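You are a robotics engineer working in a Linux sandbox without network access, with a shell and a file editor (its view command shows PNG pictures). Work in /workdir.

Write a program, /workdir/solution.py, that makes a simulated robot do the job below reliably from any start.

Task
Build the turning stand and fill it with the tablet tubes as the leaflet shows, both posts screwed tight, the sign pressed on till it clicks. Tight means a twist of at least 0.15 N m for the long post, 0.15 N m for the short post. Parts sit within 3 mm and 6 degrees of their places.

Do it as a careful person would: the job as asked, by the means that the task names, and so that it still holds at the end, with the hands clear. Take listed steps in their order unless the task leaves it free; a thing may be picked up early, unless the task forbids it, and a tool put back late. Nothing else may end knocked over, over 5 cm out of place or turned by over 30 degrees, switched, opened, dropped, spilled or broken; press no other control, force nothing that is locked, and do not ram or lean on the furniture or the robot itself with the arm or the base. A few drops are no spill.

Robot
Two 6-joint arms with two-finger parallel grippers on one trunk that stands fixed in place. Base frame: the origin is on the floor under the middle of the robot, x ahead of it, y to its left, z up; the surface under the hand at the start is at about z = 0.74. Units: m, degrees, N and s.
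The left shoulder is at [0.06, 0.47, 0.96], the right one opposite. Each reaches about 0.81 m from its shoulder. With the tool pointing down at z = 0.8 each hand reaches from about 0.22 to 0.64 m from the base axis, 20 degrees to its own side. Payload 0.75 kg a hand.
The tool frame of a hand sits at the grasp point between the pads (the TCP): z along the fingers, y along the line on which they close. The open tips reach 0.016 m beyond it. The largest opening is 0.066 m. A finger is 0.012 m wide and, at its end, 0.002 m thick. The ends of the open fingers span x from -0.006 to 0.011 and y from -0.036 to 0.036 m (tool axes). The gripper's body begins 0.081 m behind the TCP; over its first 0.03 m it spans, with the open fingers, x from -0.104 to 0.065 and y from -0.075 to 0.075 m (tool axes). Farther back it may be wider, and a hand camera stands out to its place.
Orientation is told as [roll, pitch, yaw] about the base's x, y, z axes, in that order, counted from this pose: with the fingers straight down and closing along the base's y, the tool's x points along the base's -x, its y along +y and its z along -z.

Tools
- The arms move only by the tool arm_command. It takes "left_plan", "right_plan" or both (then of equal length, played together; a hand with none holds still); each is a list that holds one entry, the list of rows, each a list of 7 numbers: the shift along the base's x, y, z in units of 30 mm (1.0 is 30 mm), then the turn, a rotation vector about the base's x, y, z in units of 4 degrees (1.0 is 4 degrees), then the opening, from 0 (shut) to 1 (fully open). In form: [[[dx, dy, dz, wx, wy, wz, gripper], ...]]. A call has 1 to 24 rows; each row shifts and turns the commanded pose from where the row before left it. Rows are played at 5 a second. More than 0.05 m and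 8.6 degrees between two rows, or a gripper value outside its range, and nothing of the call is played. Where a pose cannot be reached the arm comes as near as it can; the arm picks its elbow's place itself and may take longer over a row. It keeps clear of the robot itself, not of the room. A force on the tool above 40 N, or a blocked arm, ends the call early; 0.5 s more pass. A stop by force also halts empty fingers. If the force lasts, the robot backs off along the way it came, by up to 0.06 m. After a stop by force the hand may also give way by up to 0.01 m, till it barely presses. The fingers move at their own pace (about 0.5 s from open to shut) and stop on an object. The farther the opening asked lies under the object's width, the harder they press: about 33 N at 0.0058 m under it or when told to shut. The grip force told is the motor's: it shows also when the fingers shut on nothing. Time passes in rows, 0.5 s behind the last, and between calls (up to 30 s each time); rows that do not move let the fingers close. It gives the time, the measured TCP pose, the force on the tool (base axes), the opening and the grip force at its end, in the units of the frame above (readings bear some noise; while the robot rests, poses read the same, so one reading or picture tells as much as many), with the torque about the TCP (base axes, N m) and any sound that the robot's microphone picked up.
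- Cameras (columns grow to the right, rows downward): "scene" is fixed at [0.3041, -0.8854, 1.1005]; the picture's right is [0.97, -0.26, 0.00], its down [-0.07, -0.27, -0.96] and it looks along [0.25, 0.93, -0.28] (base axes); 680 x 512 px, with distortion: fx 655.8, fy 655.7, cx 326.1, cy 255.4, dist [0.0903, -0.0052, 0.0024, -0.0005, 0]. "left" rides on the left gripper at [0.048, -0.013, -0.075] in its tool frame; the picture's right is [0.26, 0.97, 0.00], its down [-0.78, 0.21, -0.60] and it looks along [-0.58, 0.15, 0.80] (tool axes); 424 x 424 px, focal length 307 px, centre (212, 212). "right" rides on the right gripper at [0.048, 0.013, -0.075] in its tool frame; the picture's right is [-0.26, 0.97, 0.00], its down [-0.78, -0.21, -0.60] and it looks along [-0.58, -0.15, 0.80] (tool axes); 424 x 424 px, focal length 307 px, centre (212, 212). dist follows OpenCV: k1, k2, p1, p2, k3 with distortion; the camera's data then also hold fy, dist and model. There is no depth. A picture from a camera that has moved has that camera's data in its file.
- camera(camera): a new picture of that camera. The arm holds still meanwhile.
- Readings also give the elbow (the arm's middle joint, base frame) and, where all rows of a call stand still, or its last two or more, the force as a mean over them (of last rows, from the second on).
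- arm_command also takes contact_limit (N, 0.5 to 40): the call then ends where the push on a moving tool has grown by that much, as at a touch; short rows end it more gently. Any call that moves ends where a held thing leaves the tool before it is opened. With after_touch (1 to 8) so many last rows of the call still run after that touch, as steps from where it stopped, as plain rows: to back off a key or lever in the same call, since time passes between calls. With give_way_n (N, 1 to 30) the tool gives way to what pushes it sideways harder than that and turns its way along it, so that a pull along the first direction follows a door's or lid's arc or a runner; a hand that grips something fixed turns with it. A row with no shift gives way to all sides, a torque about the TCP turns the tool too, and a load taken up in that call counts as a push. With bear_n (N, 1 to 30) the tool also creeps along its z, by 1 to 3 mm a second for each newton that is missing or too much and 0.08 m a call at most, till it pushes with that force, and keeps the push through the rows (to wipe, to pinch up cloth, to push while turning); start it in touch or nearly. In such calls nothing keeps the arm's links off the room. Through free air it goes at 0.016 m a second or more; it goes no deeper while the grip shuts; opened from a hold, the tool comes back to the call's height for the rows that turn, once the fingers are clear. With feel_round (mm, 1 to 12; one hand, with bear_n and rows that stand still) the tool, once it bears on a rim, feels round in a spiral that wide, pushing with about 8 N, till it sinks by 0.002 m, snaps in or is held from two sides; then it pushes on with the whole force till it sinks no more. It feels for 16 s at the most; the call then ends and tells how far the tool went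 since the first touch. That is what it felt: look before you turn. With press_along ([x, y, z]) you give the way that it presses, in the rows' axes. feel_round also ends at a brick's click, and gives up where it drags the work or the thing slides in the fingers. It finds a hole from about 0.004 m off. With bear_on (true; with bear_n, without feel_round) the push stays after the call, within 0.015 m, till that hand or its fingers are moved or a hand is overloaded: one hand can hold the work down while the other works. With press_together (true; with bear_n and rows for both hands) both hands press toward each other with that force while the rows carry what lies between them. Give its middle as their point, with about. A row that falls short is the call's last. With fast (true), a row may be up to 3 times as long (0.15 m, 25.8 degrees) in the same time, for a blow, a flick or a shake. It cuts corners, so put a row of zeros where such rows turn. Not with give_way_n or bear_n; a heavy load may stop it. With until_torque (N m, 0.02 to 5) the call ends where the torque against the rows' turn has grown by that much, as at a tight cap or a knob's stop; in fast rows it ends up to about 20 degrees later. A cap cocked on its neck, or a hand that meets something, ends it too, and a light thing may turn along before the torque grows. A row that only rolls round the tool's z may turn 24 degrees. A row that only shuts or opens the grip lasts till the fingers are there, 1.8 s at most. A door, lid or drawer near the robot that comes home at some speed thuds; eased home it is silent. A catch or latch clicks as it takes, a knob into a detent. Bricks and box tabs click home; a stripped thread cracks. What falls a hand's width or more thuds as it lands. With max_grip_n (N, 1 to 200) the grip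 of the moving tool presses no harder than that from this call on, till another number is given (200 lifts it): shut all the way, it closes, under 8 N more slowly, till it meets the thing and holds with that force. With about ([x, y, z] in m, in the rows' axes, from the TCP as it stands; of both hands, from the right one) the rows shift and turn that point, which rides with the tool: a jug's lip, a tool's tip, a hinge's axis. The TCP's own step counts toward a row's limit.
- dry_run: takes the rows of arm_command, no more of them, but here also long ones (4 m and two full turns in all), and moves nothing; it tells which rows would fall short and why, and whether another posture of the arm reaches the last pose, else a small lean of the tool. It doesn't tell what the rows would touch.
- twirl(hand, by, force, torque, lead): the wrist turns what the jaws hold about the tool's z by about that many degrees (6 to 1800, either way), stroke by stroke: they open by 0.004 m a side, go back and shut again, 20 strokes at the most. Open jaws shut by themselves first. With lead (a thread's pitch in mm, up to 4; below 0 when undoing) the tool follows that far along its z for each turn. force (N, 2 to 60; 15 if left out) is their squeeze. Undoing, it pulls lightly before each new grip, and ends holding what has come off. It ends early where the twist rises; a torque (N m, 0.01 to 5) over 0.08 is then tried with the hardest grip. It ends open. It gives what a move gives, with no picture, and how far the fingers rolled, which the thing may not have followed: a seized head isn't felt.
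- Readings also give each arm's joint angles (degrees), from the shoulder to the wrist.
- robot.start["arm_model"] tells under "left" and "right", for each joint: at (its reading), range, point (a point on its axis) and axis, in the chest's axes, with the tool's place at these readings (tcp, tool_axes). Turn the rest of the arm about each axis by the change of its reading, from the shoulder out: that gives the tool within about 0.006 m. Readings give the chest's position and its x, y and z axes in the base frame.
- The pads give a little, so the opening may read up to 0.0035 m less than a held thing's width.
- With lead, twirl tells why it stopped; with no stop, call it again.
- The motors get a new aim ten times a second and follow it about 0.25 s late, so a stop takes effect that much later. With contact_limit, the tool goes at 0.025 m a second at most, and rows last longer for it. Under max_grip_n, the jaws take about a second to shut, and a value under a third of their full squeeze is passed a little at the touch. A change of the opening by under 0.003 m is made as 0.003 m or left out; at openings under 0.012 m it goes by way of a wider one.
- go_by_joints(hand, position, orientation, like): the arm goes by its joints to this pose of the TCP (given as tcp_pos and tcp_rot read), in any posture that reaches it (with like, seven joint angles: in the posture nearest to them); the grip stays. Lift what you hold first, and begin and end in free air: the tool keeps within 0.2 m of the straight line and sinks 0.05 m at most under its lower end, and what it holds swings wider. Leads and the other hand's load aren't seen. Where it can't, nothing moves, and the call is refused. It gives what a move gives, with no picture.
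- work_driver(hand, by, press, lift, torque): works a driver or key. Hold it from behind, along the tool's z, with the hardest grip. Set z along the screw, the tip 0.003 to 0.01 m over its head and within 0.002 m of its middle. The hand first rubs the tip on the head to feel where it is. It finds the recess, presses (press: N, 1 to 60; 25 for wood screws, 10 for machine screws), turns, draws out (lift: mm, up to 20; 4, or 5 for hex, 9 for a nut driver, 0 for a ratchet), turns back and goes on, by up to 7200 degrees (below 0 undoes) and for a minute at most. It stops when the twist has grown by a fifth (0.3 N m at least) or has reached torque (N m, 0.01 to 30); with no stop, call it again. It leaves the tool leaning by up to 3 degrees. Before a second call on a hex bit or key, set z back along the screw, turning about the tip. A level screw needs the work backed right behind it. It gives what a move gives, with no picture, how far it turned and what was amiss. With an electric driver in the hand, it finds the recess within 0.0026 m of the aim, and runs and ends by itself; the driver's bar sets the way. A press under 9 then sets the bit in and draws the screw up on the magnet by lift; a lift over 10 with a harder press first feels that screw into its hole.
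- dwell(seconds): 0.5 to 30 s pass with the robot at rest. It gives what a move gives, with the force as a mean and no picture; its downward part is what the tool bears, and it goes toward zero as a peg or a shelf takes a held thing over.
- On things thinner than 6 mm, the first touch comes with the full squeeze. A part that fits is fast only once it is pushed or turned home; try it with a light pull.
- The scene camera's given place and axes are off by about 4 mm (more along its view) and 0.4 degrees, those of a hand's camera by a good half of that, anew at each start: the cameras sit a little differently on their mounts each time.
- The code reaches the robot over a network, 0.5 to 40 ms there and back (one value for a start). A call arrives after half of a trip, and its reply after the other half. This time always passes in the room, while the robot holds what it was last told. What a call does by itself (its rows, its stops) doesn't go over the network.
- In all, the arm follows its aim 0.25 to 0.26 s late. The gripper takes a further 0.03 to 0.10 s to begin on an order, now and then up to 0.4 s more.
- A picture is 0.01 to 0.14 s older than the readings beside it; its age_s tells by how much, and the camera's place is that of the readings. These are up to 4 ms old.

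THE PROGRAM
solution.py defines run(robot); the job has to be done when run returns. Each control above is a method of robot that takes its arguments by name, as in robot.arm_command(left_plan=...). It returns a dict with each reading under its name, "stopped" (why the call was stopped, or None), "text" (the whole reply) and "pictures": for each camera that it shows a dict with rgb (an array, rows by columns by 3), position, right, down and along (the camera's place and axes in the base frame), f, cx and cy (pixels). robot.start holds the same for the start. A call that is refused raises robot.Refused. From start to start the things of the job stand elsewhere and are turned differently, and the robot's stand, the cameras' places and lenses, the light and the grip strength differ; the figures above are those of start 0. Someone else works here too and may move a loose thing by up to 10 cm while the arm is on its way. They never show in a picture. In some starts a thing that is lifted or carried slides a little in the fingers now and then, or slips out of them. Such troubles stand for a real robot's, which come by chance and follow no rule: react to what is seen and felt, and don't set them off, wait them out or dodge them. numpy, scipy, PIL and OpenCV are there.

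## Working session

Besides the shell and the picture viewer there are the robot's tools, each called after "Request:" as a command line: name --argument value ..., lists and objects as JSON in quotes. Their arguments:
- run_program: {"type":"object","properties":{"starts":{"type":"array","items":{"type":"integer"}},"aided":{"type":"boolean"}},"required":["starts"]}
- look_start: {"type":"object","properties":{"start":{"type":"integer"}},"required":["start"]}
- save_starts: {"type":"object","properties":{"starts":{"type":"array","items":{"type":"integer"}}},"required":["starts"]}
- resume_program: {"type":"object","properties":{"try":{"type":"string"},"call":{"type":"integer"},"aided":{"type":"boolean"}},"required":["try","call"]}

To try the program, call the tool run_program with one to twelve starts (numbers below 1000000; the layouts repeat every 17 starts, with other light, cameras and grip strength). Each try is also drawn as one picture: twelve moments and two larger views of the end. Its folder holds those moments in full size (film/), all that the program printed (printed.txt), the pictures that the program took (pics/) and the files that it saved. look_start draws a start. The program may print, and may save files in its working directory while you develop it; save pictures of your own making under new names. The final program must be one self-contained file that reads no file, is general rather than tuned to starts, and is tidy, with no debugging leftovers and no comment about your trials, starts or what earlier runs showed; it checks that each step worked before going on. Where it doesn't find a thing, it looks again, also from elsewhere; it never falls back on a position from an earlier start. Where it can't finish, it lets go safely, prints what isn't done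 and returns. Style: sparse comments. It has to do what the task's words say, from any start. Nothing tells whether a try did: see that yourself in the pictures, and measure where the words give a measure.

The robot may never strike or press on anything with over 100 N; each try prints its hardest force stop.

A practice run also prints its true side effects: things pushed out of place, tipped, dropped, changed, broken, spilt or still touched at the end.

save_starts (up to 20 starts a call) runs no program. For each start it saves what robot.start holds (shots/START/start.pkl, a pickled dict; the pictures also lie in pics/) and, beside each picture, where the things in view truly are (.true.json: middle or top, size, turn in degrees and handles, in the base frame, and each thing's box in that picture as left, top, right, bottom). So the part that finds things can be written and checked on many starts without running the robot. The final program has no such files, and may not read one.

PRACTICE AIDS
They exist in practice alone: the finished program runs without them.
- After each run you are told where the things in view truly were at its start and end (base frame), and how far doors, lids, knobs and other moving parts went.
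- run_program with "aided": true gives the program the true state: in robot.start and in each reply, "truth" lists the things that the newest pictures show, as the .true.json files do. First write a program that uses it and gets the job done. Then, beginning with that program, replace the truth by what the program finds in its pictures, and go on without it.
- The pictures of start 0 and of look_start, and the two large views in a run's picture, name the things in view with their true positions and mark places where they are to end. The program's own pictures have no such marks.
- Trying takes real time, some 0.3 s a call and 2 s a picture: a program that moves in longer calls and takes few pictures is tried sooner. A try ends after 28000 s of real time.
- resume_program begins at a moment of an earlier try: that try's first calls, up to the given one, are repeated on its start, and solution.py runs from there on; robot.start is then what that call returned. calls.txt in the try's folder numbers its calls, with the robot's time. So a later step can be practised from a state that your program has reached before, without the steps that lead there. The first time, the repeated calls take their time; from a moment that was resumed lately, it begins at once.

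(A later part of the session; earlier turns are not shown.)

```bash
cd /workdir; ls; wc -l src/*.py; cat build.sh; ls dev; ls runs | tail -30
```

```text
__pycache__
build.sh
dev
pics
runs
shots
solution.py
src
start0
tr.py
v
  177 src/a_geom.py
  150 src/b_arm.py
  301 src/c_view.py
  193 src/d_world.py
  151 src/e_find.py
  181 src/f_plan.py
  302 src/g_hands.py
  285 src/h_job.py
 1740 total
#!/bin/bash
# usage: build.sh file...   (concatenates into solution.py)
cd /workdir; cat "$@" > solution.py; python3 -m py_compile solution.py
X0.pkl
X1.pkl
__pycache__
al.py
al2.py
ba.py
d21.py
d22.py
d23.py
d24.py
d25.py
d26.py
drop.py
e.py
ed.py
fit0.pkl
fit3.pkl
fit9.pkl
fo.py
h1.py
h2.py
h3.py
h4.py
h5.py
h6.py
kin.py
lay.py
lg.py
lk.py
mont.py
off.py
p0.py
p1.py
p2.py
sim.py
sl.sh
st.py
t1.py
t2.py
t3.py
t4.py
t5.py
t6.py
t7.py
t8.py
trace.py
tw.py
u1.py
u10.py
u2.py
u3.py
u4.py
u5.py
u6.py
u7.py
u8.py
u9.py
vis.py
017_start28
018_start29
018_start30
018_start31
018_start32
018_start33
019_start17
019_start18
019_start20
019_start28
020_start17
020_start18
020_start19
020_start20
020_start21
020_start25
020_start28
020_start33
021_start20
021_start21
021_start22
021_start23
021_start24
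021_start25
022_start26
022_start27
022_start29
022_start30
022_start31
022_start32
```

```bash
cd /workdir; cat src/a_geom.py src/b_arm.py src/c_view.py
```

```text
"""Builds the turning stand for tablet tubes and fills it."""
import collections
import functools
import itertools

import cv2
import numpy as np
from scipy import ndimage
from scipy.spatial.transform import Rotation

MM = 0.001
DEG = np.pi / 180
TABLE = 0.74
UP = np.array([0.0, 0.0, 1.0])
norm = np.linalg.norm
inv = np.linalg.inv


# ---------------------------------------------------------------- geometry

def pose(p=(0, 0, 0), R=np.eye(3)):
    T = np.eye(4)
    T[:3, :3], T[:3, 3] = R, p
    return T


def turn(v):
    return cv2.Rodrigues(np.array(v, float))[0]


def turn_of(R):
    return Rotation.from_matrix(R[:3, :3]).as_rotvec()


def ry(a):
    c, s = np.cos(a), np.sin(a)
    return np.array([[c, 0, s], [0, 1, 0], [-s, 0, c]])


def rz(a):
    c, s = np.cos(a), np.sin(a)
    return np.array([[c, -s, 0], [s, c, 0], [0, 0, 1]])


def shifted(T, d):
    return pose(T[:3, 3] + d, T[:3, :3])


def apply(T, P):
    return P @ T[:3, :3].T + T[:3, 3]


def local(T, P):
    return (P - T[:3, 3]) @ T[:3, :3]


def unit(v):
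    return v / (norm(v, axis=-1, keepdims=True) + 1e-12)


def heading(v):
    return np.arctan2(v[1], v[0])


def toward(a):
    return np.array([np.cos(a), np.sin(a), 0.0])


def wrap(a, period=2 * np.pi):
    return (a + period / 2) % period - period / 2


def swing(a, b):
    """The smallest rotation that takes the direction a to b."""
    axis = np.cross(a, b)
    return turn(unit(axis) * np.arctan2(norm(axis), a @ b))


def nudge(twist):
    return pose(twist[:3], turn(twist[3:]))


def carry_twist(T):
    R = T[:3, :3]
    return np.block([[R, np.cross(T[:3, 3], R.T).T], [0 * R, R]])


def between(A, B, s):
    return pose(A[:3, 3] + s * (B[:3, 3] - A[:3, 3]), turn(s * turn_of(B @ inv(A))) @ A[:3, :3])


# ---------------------------------------------------------------- kinematics

UPPER_ARM = np.array([0.05955, 0.0, 0.3])
FOREARM = 0.3
HAND = 0.1998
# Plans keep within these limits; corrections may use the reserve beyond them.
JOINT_LOW = np.array([-170, -98, 19, -165, 8, -168]) * DEG
JOINT_HIGH = np.array([170, 68, 168, 165, 121, 168]) * DEG
RESERVE = np.array([3, 1.5, 6, 5, 3, 4]) * DEG
# Unknowns of an arm: base, joint offsets, bending under its weight, camera mount, and play that changes as it moves.
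ARM_SPREAD = np.r_[np.array([5, 4, 2.5]) * MM, [0.4 * DEG] * 3, np.array([0.5, 0.5, 0.5, 3, 3, 3]) * DEG,
                   np.array([0.02, 0.02, 0.15, 0.15]) * DEG, [2.5 * MM] * 3, [0.25 * DEG] * 3, [0.12 * DEG] * 6]
PLAY = np.arange(22, 28)


class Chain:
    """One arm's geometry: as its motors tell it, and as it truly stands."""

    def __init__(self, side):
        self.side = side
        self.sign = 1 if side == "left" else -1
        self.shoulder = np.array([0.06, 0.47 * self.sign, 0.96])
        axes = [[0.2568 * self.sign, 0.9665, 0], [-0.775, 0.206 * self.sign, -0.5974],
                [-0.5773, 0.1534 * self.sign, 0.802]]
        self.mount = pose([0.0476, -0.0126 * self.sign, -0.0745], Rotation.from_matrix(np.transpose(axes)).as_matrix())
        self.errors = np.r_[np.zeros(12), np.array([0.01, 0.02, 0.23, 0.23]) * DEG, np.zeros(12)]

    def links(self, q):
        """The tool's pose, a point on each joint's axis, and the axes."""
        waist = rz(q[0])
        fore = waist @ ry(q[1] + q[2])
        rolled = fore @ rz(q[3])
        R = rolled @ ry(q[4]) @ rz(q[5])
        elbow = self.shoulder + waist @ ry(q[1]) @ UPPER_ARM
        wrist = elbow + FOREARM * fore[:, 2]
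        return (pose(wrist + HAND * R[:, 2], R), np.array([self.shoulder, self.shoulder, elbow, wrist, wrist, wrist]),
                np.array([UP, waist[:, 1], waist[:, 1], fore[:, 2], rolled[:, 1], R[:, 2]]))

    def told(self, q):
        return self.links(q)[0]

    def joints(self, T):
        w = T[:3, 3] - HAND * T[:3, 2] - self.shoulder
        upper, crook = norm(UPPER_ARM), np.arctan2(UPPER_ARM[0], UPPER_ARM[2])
        c = np.clip((w @ w - upper ** 2 - FOREARM ** 2) / (2 * upper * FOREARM), -1, 1)
        bend = np.arccos(c)
        lift = np.arctan2(norm(w[:2]), w[2]) - np.arctan2(FOREARM * np.sin(bend), upper + FOREARM * c)
        M = (rz(heading(w)) @ ry(lift + bend)).T @ T[:3, :3]
        return np.array([heading(w), lift - crook, bend + crook, np.arctan2(M[1, 2], M[0, 2]),
                         np.arccos(np.clip(M[2, 2], -1, 1)), np.arctan2(M[2, 1], -M[2, 0])])

    def weight(self, q):
        """The torque of the arm's weight on each joint."""
        T, P, A = self.links(q)
        centres = np.array([(P[1] + 2 * P[2]) / 3, 0.65 * P[2] + 0.35 * P[3], 0.16 * P[2] + 0.84 * P[3],
                            P[3] + T[:3, :3] @ [-0.012, 0, 0.085]])
        borne = np.array([0.8, 0.8, 0.32, 0.9]) * (np.array([1, 2, 3, 5]) >= np.arange(6)[:, None])
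        lever = borne @ centres - borne.sum(1)[:, None] * P
        return 9.81 * (A[:, 1] * lever[:, 0] - A[:, 0] * lever[:, 1])

    def bent(self, q):
        return self.errors[6:12] + np.r_[0, self.errors[12:16], 0] * self.weight(q) + self.errors[PLAY]

    def base(self):
        return pose(self.shoulder + self.errors[:3], turn(self.errors[3:6])) @ pose(-self.shoulder)

    def true(self, q):
        return self.base() @ self.told(q + self.bent(q))

    def lens(self):
        return pose(self.mount[:3, 3] + self.errors[16:19], turn(self.errors[19:22]) @ self.mount[:3, :3])

    def twists(self, q, camera=False):
        """How the tool or its camera moves with each unknown: velocity at the origin and rotation."""
        T, P, A = self.links(q + self.bent(q))
        eye, R = np.eye(3), T[:3, :3].T * camera
        joint = np.c_[np.cross(P, A), A]
        return np.vstack([np.c_[eye, 0 * eye], np.c_[np.cross(self.shoulder, eye), eye], joint,
                          (joint * self.weight(q)[:, None])[1:5], np.c_[R, 0 * R],
                          np.c_[np.cross((T @ self.mount)[:3, 3], R), R], joint]).T

    def solve(self, T, reserve=0):
        """The joint readings at which the tool truly is at T, or None."""
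        straight = self.joints(inv(self.base()) @ T)
        q = straight - self.bent(straight - self.errors[6:12])
        return q if np.all((q > JOINT_LOW - reserve) & (q < JOINT_HIGH + reserve)) else None


# ---------------------------------------------------------------- moving an arm

SAG = np.array([0, -0.14, -0.125, -0.6, -0.4, -3.0]) * DEG
STICTION = np.array([0.22, 0.68, 0.48, 0.16, 0.15, 0.28]) * DEG
LEAST_MOVE = np.array([0.07, 0.07, 0.08, 0.1, 0.1, 0.6]) * DEG
FULL_OPENING = 0.066
STROKE = 158 * DEG
TIGHT, FIRM = 0.19, 0.27
# Sections of a finger along the tool: z, x from, x to, thickness.
FINGER = [(0.017, -0.003, 0.009, 0.002), (-0.05, -0.028, 0.031, 0.024), (-0.062, -0.028, 0.031, 0.026)]


class Arm(Chain):
    """Plays joint paths, leading each soft joint by its sag and its friction."""

    def __init__(self, robot, side):
        super().__init__(side)
        self.robot = robot
        self.opening = FULL_OPENING
        self.lead = np.c_[np.zeros(6), STICTION]
        self.lead_cov = np.array([np.diag([0.2 * DEG, 0.2 * s]) ** 2 for s in STICTION])
        self.way = np.zeros(6)
        self.heard = ""
        self.cast = np.zeros(2, np.float32)
        self.note(robot.start)
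        self.lose_aim()

    def note(self, reply):
        R = Rotation.from_euler("xyz", reply[self.side + "_tcp_rot"], degrees=True).as_matrix()
        self.q = self.joints(pose(reply[self.side + "_tcp_pos"], R @ np.diag([-1, 1, -1])))
        self.width = reply[self.side + "_width"]
        self.force = np.array(reply[self.side + "_contact_force"])
        self.twist = reply[self.side + "_torque"][2]
        self.heard += str(reply.get("heard") or "")
        self.reply = reply
        return reply

    @property
    def frame(self):
        return self.true(self.q)

    def lose_aim(self):
        self.aim, self.aim_known = self.aim_for(self.q), False
        self.lead_cov[:, 0, 0] += (0.3 * DEG) ** 2

    def aim_for(self, q):
        return q + SAG * self.weight(q) + self.lead[:, 0] + self.way * self.lead[:, 1]

    def renew_aim(self):
        """Rows are relative, so after a stop only an absolute move tells where the command lies."""
        self.lead[:, 0], self.way = 0, np.zeros(6)
        aim = self.aim_for(self.q)
        T = self.told(aim)
        angles = Rotation.from_matrix(T[:3, :3] @ np.diag([-1, 1, -1])).as_euler("xyz", degrees=True)
        reply = self.note(self.robot.go_by_joints(hand=self.side, position=T[:3, 3].tolist(),
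                                                  orientation=angles.tolist(), like=self.reply[self.side + "_joint angles"]))
        self.aim, self.aim_known = aim, not reply["stopped"]

    def play(self, aims, **options):
        run_up = np.linspace(self.aim, aims[0], 2 + int(abs(aims[0] - self.aim) @ [1, 1, 1, 0.5, 0.5, 0.5] / (3.3 * DEG)))
        poses = [self.told(q) for q in [*run_up, *aims[1:]]]
        rows = [[*((B - A)[:3, 3] / 0.03).tolist(), *(turn_of(B @ inv(A)) / (4 * DEG)).tolist(), self.opening / FULL_OPENING]
                for A, B in zip(poses, poses[1:])]
        for i in range(0, len(rows), 24):
            if self.note(self.robot.arm_command(**{self.side + "_plan": [rows[i:i + 24]]}, **options))["stopped"]:
                self.lose_aim()
                return False
        self.aim = aims[-1]
        return True

    def follow(self, path, learn=True, **options):
        aims, start, at, self.way = [], self.q, self.q, np.zeros(6)
        for q in path:
            moves = (abs(q - at) > LEAST_MOVE) | (self.way * (q - at) > 0)
            at, self.way = np.where(moves, q, at), np.where(moves, np.sign(q - at), self.way)
            aims.append(self.aim_for(at))
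        done = self.play(aims + aims[-1:], **options)
        self.lead_cov[:, 0, 0] += (0.03 * DEG + min(0.003 * norm(self.q - start), 0.1 * DEG)) ** 2
        if done and learn:
            for j in np.flatnonzero(self.way):
                h = np.array([1, self.way[j]])
                gain = self.lead_cov[j] @ h / (h @ self.lead_cov[j] @ h + (0.16 * DEG) ** 2)
                self.lead[j] += gain * (at[j] - self.q[j])
                self.lead_cov[j] -= np.outer(gain, h @ self.lead_cov[j])
        return done

    def travel(self, q, pace=1.0):
        """Goes straight in joint space, easing in and out."""
        samples = [self.told(a) for a in np.linspace(self.q, q, 9)]
        rows = 8 * max(max(norm((B - A)[:3, 3]) / 0.036, norm(turn_of(B @ inv(A))) / (7 * DEG))
                       for A, B in zip(samples, samples[1:])) / pace
        speed = np.r_[0.25, 0.6, np.ones(int(max(rows - 1, 0))), 0.65, 0.35, 0.12, 0.03]
        return self.follow([self.q + s * (q - self.q) for s in np.cumsum(speed) / speed.sum()])

    def line(self, T, step=6 * MM, **options):
        start = self.frame
        rows = max(norm((T - start)[:3, 3]) / step, norm(turn_of(T @ inv(start))) / (4 * DEG))
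        speed = np.r_[0.1, 0.5, np.ones(int(rows)), 0.4, 0.1]
        return self.through([between(start, T, s) for s in np.cumsum(speed) / speed.sum()], **options)

    def through(self, poses, **options):
        path = [self.solve(T, RESERVE) for T in poses]
        return path[-1] is not None and self.follow([q for q in path if q is not None], **options)

    def relax(self):
        self.follow([self.q], learn=False)

    def grip(self, opening, **options):
        self.opening = float(np.clip(opening, 0, FULL_OPENING))
        return self.play([self.aim] * 2, **options)

    def drag(self, way):
        """Slides something heavy along the table, leading by as much as the hand trails."""
        start, commanded = self.frame, np.zeros(3)
        for _ in range(4):
            rest = way - (self.frame - start)[:3, 3]
            if norm(rest) < 5 * MM or norm(commanded + rest - way) > 0.1:
                break
            shares = np.linspace(0, 1, 3 + int(norm(rest) / (7 * MM)))
            if not self.through([shifted(start, commanded + s * rest) for s in shares], learn=False):
                break
            commanded += rest

    def feel_in(self):
        """Bears down lightly and feels round until what is held sinks in."""
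        self.play([self.aim] * 3, bear_n=6, feel_round=3, press_along=[0, 0, -1])
        self.lose_aim()

    def press_down(self, done):
        """Pushes harder and harder until done, then eases off."""
        for _ in range(16):
            if done() or self.force[2] > 35 or not self.play([self.joints(shifted(self.told(self.aim), -3.5 * MM * UP))]):
                break
        self.relax()

    def roll(self, to, step, **options):
        """Turns only the last joint."""
        change = (to - self.aim[5]) * np.eye(6)[5]
        return self.play([self.aim + s * change for s in np.linspace(0, 1, 2 + int(norm(change) / step))[1:]], **options)

    def tighten(self, friction):
        """Turns on in short steps, since a seated post rolls out of the fingers. Returns whether it has come tight."""
        twists = [0, 0, 0]
        while np.mean(twists[-3:]) < FIRM and np.greater(twists, 0.15).sum() < 12:
            if self.aim[5] > STROKE or not self.roll(self.aim[5] + (2 if twists[-1] > 0.12 else 6) * DEG, 7 * DEG):
                return False
            twists.append(self.twist - friction)
        return np.convolve(twists, np.ones(3) / 3).max() > TIGHT


# ---------------------------------------------------------------- the parts

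CUP_RING = 45 * MM
CUPS = [CUP_RING * toward(a) for a in np.arange(5) * 72 * DEG]
# Upright cylinders in mm: x, y, radius, bottom, top, bore.
SHAPES = {
    "foot": [(0, 0, 70.2, 0, 14.5, 0), (0, 0, 6.1, 18, 64.6, 0), (0, 0, 3.8, 64.6, 76.5, 0)],
    "bearing": [(0, 0, 17.8, 0, 10, 6.3)],
    "turntable": [(0, 0, 66, 0, 3.2, 0), (0, 0, 12.6, 3.2, 37, 6.2)] + [(x / MM, y / MM, 17.6, 3.2, 21, 15.7) for x, y, _ in CUPS],
    "long post": [(0, 0, 12.4, 0, 90, 0), (0, 0, 5.9, 90, 126.7, 0), (0, 0, 3.8, 126.7, 138, 0)],
    "short post": [(0, 0, 12.4, 0, 75, 0), (0, 0, 5.9, 75, 88, 0)],
    "sign": [(0, 0, 26, 0, 44, 0)],
    "tube": [(0, 0, 14.2, 2, 85, 0)],
}
# The white band under a tube's cap, and the heights at which parts are palest.
BAND = 70.9 * MM, 73.05 * MM
PALE = {"tube": 72 * MM, "sign": 9 * MM}
# Where a part is held, in mm: its width there, the place along the fingers, the fingertips' height over its bottom.
GRIPS = {"foot": (12, 8, 24), "bearing": (36, 14, 1.5), "turntable": (25, 11, 24), "long post": (25, 6, 64),
         "short post": (25, 6, 51), "sign": (52, 6, 20), "tube": (29, 6, 58)}


class Thing:
    def __init__(self, kind, colour, offset=None):
        self.kind, self.colour = kind, colour
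        self.name = f"{colour} {kind}"
        self.shape = np.array(SHAPES[kind]) * MM
        self.radius, self.length, self.height = self.shape[0, 2], self.shape[0, 4], self.shape[:, 4].max()
        self.girth, self.pad, self.tips = np.multiply(GRIPS[kind], MM)
        self.gape = min(self.girth + (11 if kind == "tube" else 20) * MM, FULL_OPENING)
        self.parent, self.offset, self.seats = None, offset, []
        self.missed, self.confirmed = 0, False
        self.turned, self.fast = 0, False
        self.last_seen = np.array([0.45, 0, TABLE])

    @property
    def known(self):
        return self.offset is not None

    @property
    def held(self):
        return isinstance(self.parent, Arm)

    @property
    def frame(self):
        return self.offset if self.parent is None else self.parent.frame @ self.offset

    @property
    def at(self):
        return self.frame[:3, 3]

    @property
    def middle(self):
        return apply(self.frame, self.length / 2 * UP)

    @property
    def lying(self):
        return self.frame[2, 2] < 0.7

    @property
    def angle(self):
        return heading(self.frame[:3, 2 if self.lying else 0])

    @property
    def headroom(self):
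        """How far the hand has to rise from its grasp to be clear above it."""
        return (2 * self.radius if self.lying else self.height - self.tips) + 14 * MM

    def resting(self, middle, angle=0.0, lying=False):
        """A pose on the table."""
        if lying:
            return pose([*middle[:2], TABLE + self.radius], rz(angle) @ ry(np.pi / 2)) @ pose(-self.length / 2 * UP)
        return pose([*middle[:2], TABLE], rz(angle))

    def doubt(self, unsure):
        """A covariance from spreads along upright axes, or along the tool's for a thing in the hand."""
        axes = (inv(self.offset) @ pose(self.pad * UP) if self.held
                else inv(self.frame) @ pose(self.middle if self.lying else self.at))
        root = carry_twist(axes) * unsure
        root[5] *= self.kind == "turntable"
        return root @ root.T

    def distance(self, P):
        x, y, r, z0, z1, _ = self.shape.T[:, :, None]
        px, py, pz = local(self.frame, P).T
        side, end = np.hypot(px - x, py - y) - r, np.maximum(z0 - pz, pz - z1)
        return (np.hypot(np.maximum(side, 0), np.maximum(end, 0)) + np.minimum(np.maximum(side, end), 0)).min(0)

    def hides(self, eye, P, grow):
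        """Which points it hides from the eye, all in its own frame."""
        x, y, r, z0, z1, bore = self.shape.T[:, :, None]
        length = norm(P - eye, axis=1)
        dx, dy, dz = (P - eye).T / length + 1e-9
        flat = dx * dx + dy * dy
        mid = ((x - eye[0]) * dx + (y - eye[1]) * dy) / flat
        miss = (x - eye[0]) ** 2 + (y - eye[1]) ** 2 - mid * mid * flat
        outer, inner = (np.sqrt(np.maximum(a * a - miss, 0) / flat) for a in (r + grow, (bore > 0) * (bore - grow)))
        a, b = (z0 - grow - eye[2]) / dz, (z1 + grow - eye[2]) / dz
        near = np.maximum(np.maximum(mid - outer, np.minimum(a, b)), 0)
        far = np.minimum(np.minimum(mid + outer, np.maximum(a, b)), length)
        return ((far > near) & ((near < mid - inner) | (far > mid + inner))).any(0)

    def outline(self, eye, gap):
        """Points on its visible edges with their tangents and outward directions, all in its own frame."""
        parts = []
        for x, y, r, z0, z1, bore in self.shape:
            rims = [(r, z1, 1)] + [(bore, z1, -1)] * int(bore > 0)
            rims += [(r, z0, 1)] * int(z0 < 3 * MM and self.kind not in ("foot", "turntable"))
            away = np.hypot(eye[0] - x, eye[1] - y)
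            if self.kind == "tube" and np.ptp(BAND) * FOCAL * (away - r) > 1.2 * norm(eye - BAND[0] * UP) ** 2:
                rims += [(r, BAND[0], 1), (r, BAND[1], -1)]
            for radius, z, out in rims:
                count = int(np.clip(2 * np.pi * radius / (gap * norm(eye - [x, y, z])), 10, 80))
                ring = circle(count)
                parts.append(np.c_[radius * ring + [x, y, z], np.cross(UP, ring), out * ring])
            if away > 1.1 * r:
                count = int(np.clip((z1 - z0) * away / (gap * norm(eye - [x, y, (z0 + z1) / 2]) ** 2), 1, 30))
                for side in (1, -1):
                    out = toward(heading(eye - [x, y, 0]) + side * np.arccos(r / away))
                    parts.append([[x + r * out[0], y + r * out[1], z0 + (z1 - z0) * (i + 0.5) / count, *UP, *out]
                                  for i in range(count)])
        parts = np.vstack(parts)
        return np.split(parts[~self.hides(eye, parts[:, :3], -0.2 * MM)], 3, axis=1)


def circle(count):
    a = np.arange(count) * 2 * np.pi / count
    return np.c_[np.cos(a), np.sin(a), 0 * a]


# ---------------------------------------------------------------- pictures

FOCAL, CENTRE, SIZE = 307.0, 211.5, 424
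OPPONENT = np.float32([[0.33, 0.34, 0.33], [1.2, -1.2, 0], [0.5, 0.5, -1]])
# Colours as log(red / green) and log(red / blue): the table's, and lower and upper bounds.
WOOD = np.float32([0.16, 0.4])
GREY = (-0.17, -0.28), (0.08, 0.16)
COLOURS = {"orange": ((0.18, 0.66), (0.8, 4)), "blue": ((-4, -4), (-0.2, -0.5)), "red": ((0.65, 0.5), (4, 4)),
           "brass": ((-0.05, 0.58), (0.35, 4)), "wood": ((0.05, 0.19), (0.28, 0.63)), "black": GREY, "white": GREY}
WIDTHS = (0.7, 1.5, 3, 6)
TRIALS = np.r_[np.zeros((1, 6)), np.random.default_rng(0).normal(size=(300, 6))]
Fit = collections.namedtuple("Fit", "frame match count info pull")


def sample(image, uv):
    flat = uv.reshape(-1, 2).astype(np.float32)
    grid = np.pad(flat, ((0, 256 - len(flat) % 256), (0, 0))).reshape(-1, 256, 2)
    values = cv2.remap(image, grid, None, cv2.INTER_LINEAR)
    return values.reshape(-1, *image.shape[2:])[:len(flat)].reshape(uv.shape[:-1] + image.shape[2:])


def blur(image, sigma):
    return cv2.GaussianBlur(image, (0, 0), sigma)


def doubled(n):
    return np.stack([n[..., 0] ** 2 - n[..., 1] ** 2, 2 * n[..., 0] * n[..., 1]], -1)


def colour_cast(views):
    """How a camera tints the table's wood, which fills most of its pictures."""
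    tint = np.vstack([view.chroma[(view.open > 0) & (view.light > 40)] for view in views]) - WOOD
    return np.median(tint[(abs(tint) < (0.16, 0.3)).all(1)], 0)


class View:
    """A hand camera's picture."""

    def __init__(self, arm, rgb):
        self.arm, self.q, self.width, self.rgb = arm, arm.q, arm.width, np.asarray(rgb)
        smooth = blur(self.rgb.astype(np.float32), 0.7)
        self.chroma = np.log((smooth[..., :1] + 6) / (smooth[..., 1:] + 6))
        self.light = smooth.mean(2)
        self.linear = smooth ** 2.2
        gy, gx = np.gradient(smooth @ OPPONENT.T / (blur(self.light, 8)[..., None] + 15), axis=(0, 1))
        xx, xy, yy = (gx * gx).sum(2), (gx * gy).sum(2), (gy * gy).sum(2)
        self.grain = np.dstack([xx - yy, 2 * xy]) / (xx + yy + 0.04 ** 2)[..., None]
        self.blurred = {}
        self.place()

    def place(self):
        self.tool, lens = self.arm.true(self.q), self.arm.lens()
        self.frame = self.tool @ lens
        self.eye = self.frame[:3, 3]
        fingers = np.zeros((SIZE, SIZE), np.uint8)
        for side in (1, -1):
            corners = local(lens, np.array([(x, side * (self.width / 2 + y), z) for z, *xs, thick in FINGER
                                            for x in xs for y in (0, thick)]))
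            uv = corners[:, :2] / np.maximum(corners[:, 2:], 2 * MM) * FOCAL + CENTRE
            cv2.fillConvexPoly(fingers, cv2.convexHull(uv.astype(np.int32)), 1)
        self.open = np.pad(1 - cv2.dilate(fingers, np.ones((11, 11)))[3:-3, 3:-3], 3).astype(np.float32)

    def project(self, P):
        c = local(self.frame, P)
        return np.clip(c[..., :2] / np.maximum(c[..., 2:], 1e-6), -5, 5) * FOCAL + CENTRE

    def rays(self, uv):
        return unit(np.c_[(uv - CENTRE) / FOCAL, np.ones(len(uv))] @ self.frame[:3, :3].T)

    def smeared(self, width):
        if width not in self.blurred:
            self.blurred[width] = blur(self.grain, width) * float(np.hypot(1, width / 1.5))
        return self.blurred[width]

    def shows(self, colour):
        return (cv2.inRange(self.chroma - self.arm.cast, *COLOURS[colour]) > 0) * self.open

    def table(self):
        return cv2.medianBlur(self.shows("wood").astype(np.uint8), 9) * self.open

    def foreign(self, things):
        """Where the picture shows neither the table nor one of the things."""
        mask = np.zeros((SIZE, SIZE), np.uint8)
        for thing in things:
            for x, y, r, z0, z1, _ in thing.shape:
                rims = apply(thing.frame, np.vstack([(r + 3 * MM) * circle(16) + [x, y, z] for z in (z0, z1)]))
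                if local(self.frame, rims)[:, 2].min() > 0:
                    cv2.fillConvexPoly(mask, cv2.convexHull(self.project(rims).astype(np.int32)), 1)
        return (self.open - self.table()) * (1 - cv2.dilate(mask, np.ones((7, 7))))

    def sees(self, P, others=()):
        uv = self.project(P)
        between_pads = abs(local(self.tool, P)[:, 1]) < self.width / 2 + 1.5 * MM
        seen = (sample(self.open, uv) > 0.5) | (between_pads & (self.width > 0.02) & (abs(uv - CENTRE).max(1) < CENTRE - 3))
        for other in others:
            T = other.frame
            middle = apply(T, other.height / 2 * UP) - self.eye
            near = seen & (norm(np.cross(P - self.eye, middle), axis=1)
                           < (other.radius + other.height / 2) * norm(P - self.eye, axis=1))
            if near.any():
                seen[near] = ~other.hides(local(T, self.eye), local(T, P[near]), 1.5 * MM)
        return seen

    def outline(self, thing, T, others=(), gap=3.5):
        """The thing's visible edge points, their pixels and outward normals."""
        P, along, out = thing.outline(local(T, self.eye), gap / FOCAL)
        seen = self.sees(apply(T, P), others)
        uv, ahead, beyond = (self.project(apply(T, (P + 1e-4 * d)[seen])) for d in (0, along, out))
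        n = unit(ahead - uv) @ [[0, 1], [-1, 0]]
        return P[seen], uv, n * np.sign((n * (beyond - uv)).sum(1, keepdims=True))

    def flow(self, T, P):
        """Pixel motion of a thing's points for each part of a twist in its own frame."""
        W = apply(T, P)
        slope = np.stack([self.project(W + 1e-6 * e) - self.project(W) for e in T[:3, :3].T], -1) / 1e-6
        return np.concatenate([slope, np.cross(P[:, None], slope)], -1)

    def edges(self, uv, n, reach):
        """Distance along each normal to the best edge near by, and how well that edge runs along the outline."""
        s = np.arange(-reach - 2, reach + 2.1, 0.5)
        line = uv[:, None] + s[:, None] * n[:, None]
        profile = sum(sample(self.linear, line + k * (n @ [[0, 1], [-1, 0]])[:, None]) for k in (-1.2, 0, 1.2))
        profile = profile / np.sqrt(profile.mean(1, keepdims=True) + 1000) @ OPPONENT.T
        g = norm(profile[:, 3:] - profile[:, :-3], axis=2)
        s = (s[3:] + s[:-3]) / 2
        score = (g[:, 1:-1] >= g[:, :-2]) * (g[:, 1:-1] > g[:, 2:]) * np.sqrt(g[:, 1:-1]) * np.exp(-(s[1:-1] / reach) ** 2 / 2)
        i, k = score.argmax(1) + 1, np.arange(len(uv))
        a, b, c = g[k, i - 1], g[k, i], g[k, i + 1]
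        offset = s[i] + 0.25 * np.clip((a - c) / np.minimum(a - 2 * b + c, -1e-6), -1, 1)
        sure = (sample(self.grain, uv + offset[:, None] * n) * doubled(n)).sum(1)
        return offset, np.clip(sure, 0, 1) * (score.max(1) > 0)

    def fit(self, thing, T, cov, others):
        """Fits the outline of a thing believed at T. Returns a Fit, or None where too little of it shows."""
        P, uv, n = self.outline(thing, T, others)
        if len(P) < 12:
            return None
        values, vectors = np.linalg.eigh(cov)
        root = vectors * np.sqrt(np.maximum(values, 0))
        flow = self.flow(T, P) @ root
        pixels = np.sqrt((np.einsum("ki,kij->kj", n, flow) ** 2).sum(1).mean())
        x, scale, few = np.zeros(6), 1.3, slice(None, None, 1 + len(P) // 100)
        while scale * pixels > 1:
            grain = self.smeared(min(WIDTHS, key=lambda w: abs(w - scale * pixels / 4)))
            trials = x + scale * TRIALS
            moved = uv[few] + np.tensordot(trials, flow[few], (1, 2))
            score = (sample(grain, moved) * doubled(n[few])).sum(2).mean(1)
            x, scale = trials[np.argmax(score - 0.008 * (trials ** 2).sum(1))], scale / 2
        for reach in (2.5, 1.5):
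            moved = T @ nudge(root @ x)
            P, uv, n = self.outline(thing, moved, others)
            if len(P) < 12:
                return None
            per_mm = MM * FOCAL / norm(apply(moved, P) - self.eye, axis=1)
            offset, sure = self.edges(uv, n, np.hypot(reach, 0.5 * per_mm.mean()))
            slope = np.einsum("ki,kij->kj", n, self.flow(moved, P))
            offset = offset + slope @ root @ x
            # The picture as a whole may be shifted, and its edges may look a little swollen.
            flaws = np.c_[0.3 * n, 0.3 + 0.15 * per_mm]
            A, y = np.c_[slope @ root, flaws], np.r_[x, 0, 0, 0]
            for tolerance in (reach, 1.2, 1.0, 1.0):
                close = sure / (1 + ((offset - A @ y) / np.hypot(tolerance, 0.3 * per_mm)) ** 4)
                weight = close / (0.5 + close.sum() / 60)
                y = np.linalg.solve(A.T * weight @ A + np.eye(9), A.T * weight @ offset)
            x = y[:6]
        A = np.c_[slope, offset]
        mixed = A.T * weight @ flaws
        sums = A.T * weight @ A - mixed @ np.linalg.solve(flaws.T * weight @ flaws + np.eye(3), mixed.T)
        return Fit(T @ nudge(root @ x), close.mean(), len(P), sums[:6, :6], sums[:6, 6])
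```

```bash
cd /workdir; cat src/d_world.py
```

```text
# ---------------------------------------------------------------- what is known of arms and parts

def spread(flat, up=0.0, tilt=0.0, spin=0.0):
    return np.array([flat * MM, flat * MM, up * MM, tilt * DEG, tilt * DEG, spin * DEG])


def surprise(fit, expected):
    return fit.pull @ np.linalg.solve(fit.info + fit.info @ expected @ fit.info + np.eye(6), fit.pull)


def is_good(fit):
    return fit.match > 0.27 + 1.3 / np.sqrt(fit.count)


# How a thing may shift and turn between the pads, along the tool's axes: as they shut, on the way, as it slides.
PINCH = np.array([0.5 * MM, 0.35 * MM, 0.7 * MM, 0.4 * DEG, 0.6 * DEG, 0.4 * DEG])
SHAKE = np.array([0.5 * MM, 0.1 * MM, 1.0 * MM, 0.2 * DEG, 1.2 * DEG, 0.2 * DEG])
SLIDE = np.array([1.5 * MM, 0.2 * MM, 1.5 * MM, 0.4 * DEG, 3 * DEG, 0.8 * DEG])


class Tracker:
    """One Kalman filter over the errors of both arms and the poses of all parts."""

    def __init__(self, arms, things):
        self.arms, self.things = arms, things
        size = 0
        for node in arms + things:
            node.slots = size + np.arange(len(ARM_SPREAD) if node in arms else 6)
            size += len(node.slots)
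        self.cov = np.diag(np.r_[ARM_SPREAD, ARM_SPREAD, np.zeros(6 * len(things))] ** 2)
        self.last_q = {arm: arm.q for arm in arms}

    def others(self, *but):
        return [t for t in self.things if t.known and t not in but]

    def missing(self):
        return [t for t in self.things if not t.known]

    def put(self, thing, parent, offset, unsure):
        thing.parent, thing.offset, thing.missed, thing.confirmed = parent, offset, 0, False
        self.cov[thing.slots], self.cov[:, thing.slots] = 0, 0
        self.loosen(thing, unsure)

    def loosen(self, thing, unsure):
        self.cov[np.ix_(thing.slots, thing.slots)] += thing.doubt(unsure)

    def lose(self, thing):
        thing.last_seen, thing.parent, thing.offset = thing.middle, None, None

    def lose_the_missed(self):
        for thing in self.others():
            if thing.missed >= 2 and thing.parent is None and not any(t.parent is thing for t in self.things):
                self.lose(thing)
        return self.missing()

    def jolt(self, thing):
        """Allows for what a touch may have done to a part of the stand and to those under it."""
        self.loosen(thing, spread(1.5) if thing.parent is None else spread(0.6 if thing.kind == "tube" else 0.1, 0, 0.1, 4))
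        if thing.parent:
            self.jolt(thing.parent)

    def drift(self, arm, q):
        moved, self.last_q[arm] = abs(q - self.last_q[arm]), q
        kept = 0.97 * np.exp(-moved / 0.8 - norm(moved[:5]) / 0.8)
        slots = arm.slots[PLAY]
        arm.errors[PLAY] *= kept
        self.cov[slots] *= kept[:, None]
        self.cov[:, slots] *= kept
        self.cov[slots, slots] += (1 - kept ** 2) * ARM_SPREAD[PLAY] ** 2

    def twists(self, node):
        J = np.zeros((6, len(self.cov)))
        if isinstance(node, View):
            J[:, node.arm.slots] = node.arm.twists(node.q, camera=True)
        elif isinstance(node, Thing):
            J += self.twists(node.parent)
            J[:, node.slots] = carry_twist(node.frame)
        elif node is not None:
            J[:, node.slots] = node.twists(node.q)
        return J

    def correct(self, change):
        for arm in self.arms:
            arm.errors += change[arm.slots]
        for thing in self.others():
            thing.offset = thing.offset @ nudge(change[thing.slots])

    def observe(self, view):
        """Corrects everything by where the things show in the picture. Returns those that should show but do not."""
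        self.drift(view.arm, view.q)
        absent = []
        for thing in sorted(self.others(), key=lambda t: (t.held, -t.radius)):
            view.place()
            if thing.held:
                self.notice_slide(view, thing)
            fit = self.update(view, thing)
            if fit and fit.count >= 35 and fit.match < 0.33:
                thing.missed += 1
                absent.append(thing)
        view.place()
        return absent

    def relation(self, view, thing):
        """How the thing's pose before the camera depends on the unknowns, and its covariance."""
        H = carry_twist(inv(thing.frame)) @ (self.twists(thing) - self.twists(view))
        return H, H @ self.cov @ H.T

    def update(self, view, thing):
        H, expected = self.relation(view, thing)
        slack = spread(0) if thing.held else spread(1.5, 0, 0, 2) if thing.parent is None else spread(0.7, 0.5, 1, 8)
        for stretch in (1, 3):
            fit = view.fit(thing, thing.frame, expected + thing.doubt(stretch * slack), self.others(thing))
            if not fit or is_good(fit) or fit.count < 30:
                break
        if not fit or not is_good(fit):
            return fit
        if surprise(fit, expected) > 25:
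            expected = expected + thing.doubt(stretch * slack)
            if surprise(fit, expected) > 40 or fit.count < 30:
                return fit
            self.loosen(thing, stretch * slack)
        gain = self.cov @ H.T @ inv(np.eye(6) + fit.info @ expected)
        self.correct(gain @ fit.pull)
        self.cov -= gain @ fit.info @ H @ self.cov
        self.cov = (self.cov + self.cov.T) / 2
        thing.missed = 0
        thing.confirmed |= fit.count >= 30 and fit.match > 0.5
        return fit

    def notice_slide(self, view, thing):
        """Moves a held thing only where it matches much better, since edges behind it can mimic its own."""
        expected, others = self.relation(view, thing)[1], self.others(thing)
        still = view.fit(thing, thing.frame, expected, others)
        if still and still.match < 0.7:
            pinch = view.tool @ pose(thing.pad * UP)
            guesses = [shifted(thing.frame, -d * MM * UP) for d in range(-3, 22, 3)]
            swings = np.arange(6, 21 if still.match > 0.45 else 170, 7) * DEG
            guesses += [pinch @ pose(R=ry(a)) @ inv(pinch) @ thing.frame for a in (*swings, *-swings)]
            guesses += [thing.frame @ pose(R=rz(a * DEG)) for a in range(-15, 16, 3) if thing.kind == "turntable"]
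            fits = filter(None, (view.fit(thing, T, expected + thing.doubt(SLIDE), others) for T in guesses))

            def merit(fit):
                return fit.match * (fit.count > 60) - min(0.5 * norm(turn_of(fit.frame @ inv(thing.frame))), 0.18)

            best = max(fits, key=merit, default=still)
            if merit(best) > still.match + 0.07:
                thing.offset = inv(view.tool) @ best.frame
                self.loosen(thing, SLIDE)

    def calibrate(self, views):
        """Finds the arms' errors from features seen in two pictures. Returns where these features lie."""
        sift, matcher = cv2.SIFT_create(600, contrastThreshold=0.012), cv2.BFMatcher()
        found = []
        for view in views:
            grey = view.rgb.astype(np.float32) @ np.float32([0.2, 0.4, 0.4])
            grey = np.clip(110 * grey / (blur(grey, 25) + 8), 0, 255).astype(np.uint8)
            keys, marks = sift.detectAndCompute(grey, cv2.erode(view.open, np.ones((15, 15))).astype(np.uint8))
            if len(keys) > 10:
                found.append((view, np.array([k.pt for k in keys]) - 0.25, marks))
        pairs = []
        for (a, uv_a, marks_a), (b, uv_b, marks_b) in itertools.combinations(found, 2):
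            good = [(m.queryIdx, m.trainIdx) for m, n in matcher.knnMatch(marks_a, marks_b, k=2) if m.distance < 0.72 * n.distance]
            if len(good) > 3 and norm(a.eye - b.eye) > 0.05:
                i, j = np.transpose(good)
                pairs.append((a, b, uv_a[i], uv_b[j]))
        slots = np.concatenate([arm.slots for arm in self.arms])
        prior, total = inv(self.cov[np.ix_(slots, slots)]), np.zeros(len(slots))
        for scale in (30, 20, 14, 10, 7, 5, 3, 2, 1.5, 1.5, 1.5):
            info, pull, points = prior.copy(), -prior @ total, [np.zeros((0, 3))]
            twists = {view: self.twists(view)[:, slots] for view in views}
            for a, b, uv_a, uv_b in pairs:
                ray_a, ray_b, across = a.rays(uv_a), b.rays(uv_b), b.eye - a.eye
                n = np.cross(ray_a, ray_b)
                sine = norm(n, axis=1) + 1e-9
                n /= sine[:, None]
                P = a.eye + ray_a * ((np.cross(across, ray_b) * n).sum(1) / sine)[:, None]
                gap = n @ across
                plausible = (sine > 0.1) & (P[:, 2] > TABLE - 0.02 - 6 * MM * scale) & (P[:, 2] < TABLE + 0.28)
                weight = plausible / (1 + (gap / (scale * MM)) ** 2) ** 2
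                points.append(P[weight > 0.5])
                weight /= (max(scale / 3, 1.5) * MM) ** 2 * (1 + weight.sum() / 15)
                J = np.c_[n, np.cross(P, n)] @ (twists[b] - twists[a])
                info += J.T @ (J * weight[:, None])
                pull -= J.T @ (weight * gap)
            step = np.linalg.solve(info, pull)
            total += step
            self.correct(np.r_[step, np.zeros(len(self.cov) - len(step))])
            for view in views:
                view.place()
        self.cov[np.ix_(slots, slots)] = inv(prior + (info - prior) / 10)
        return np.vstack(points)
```

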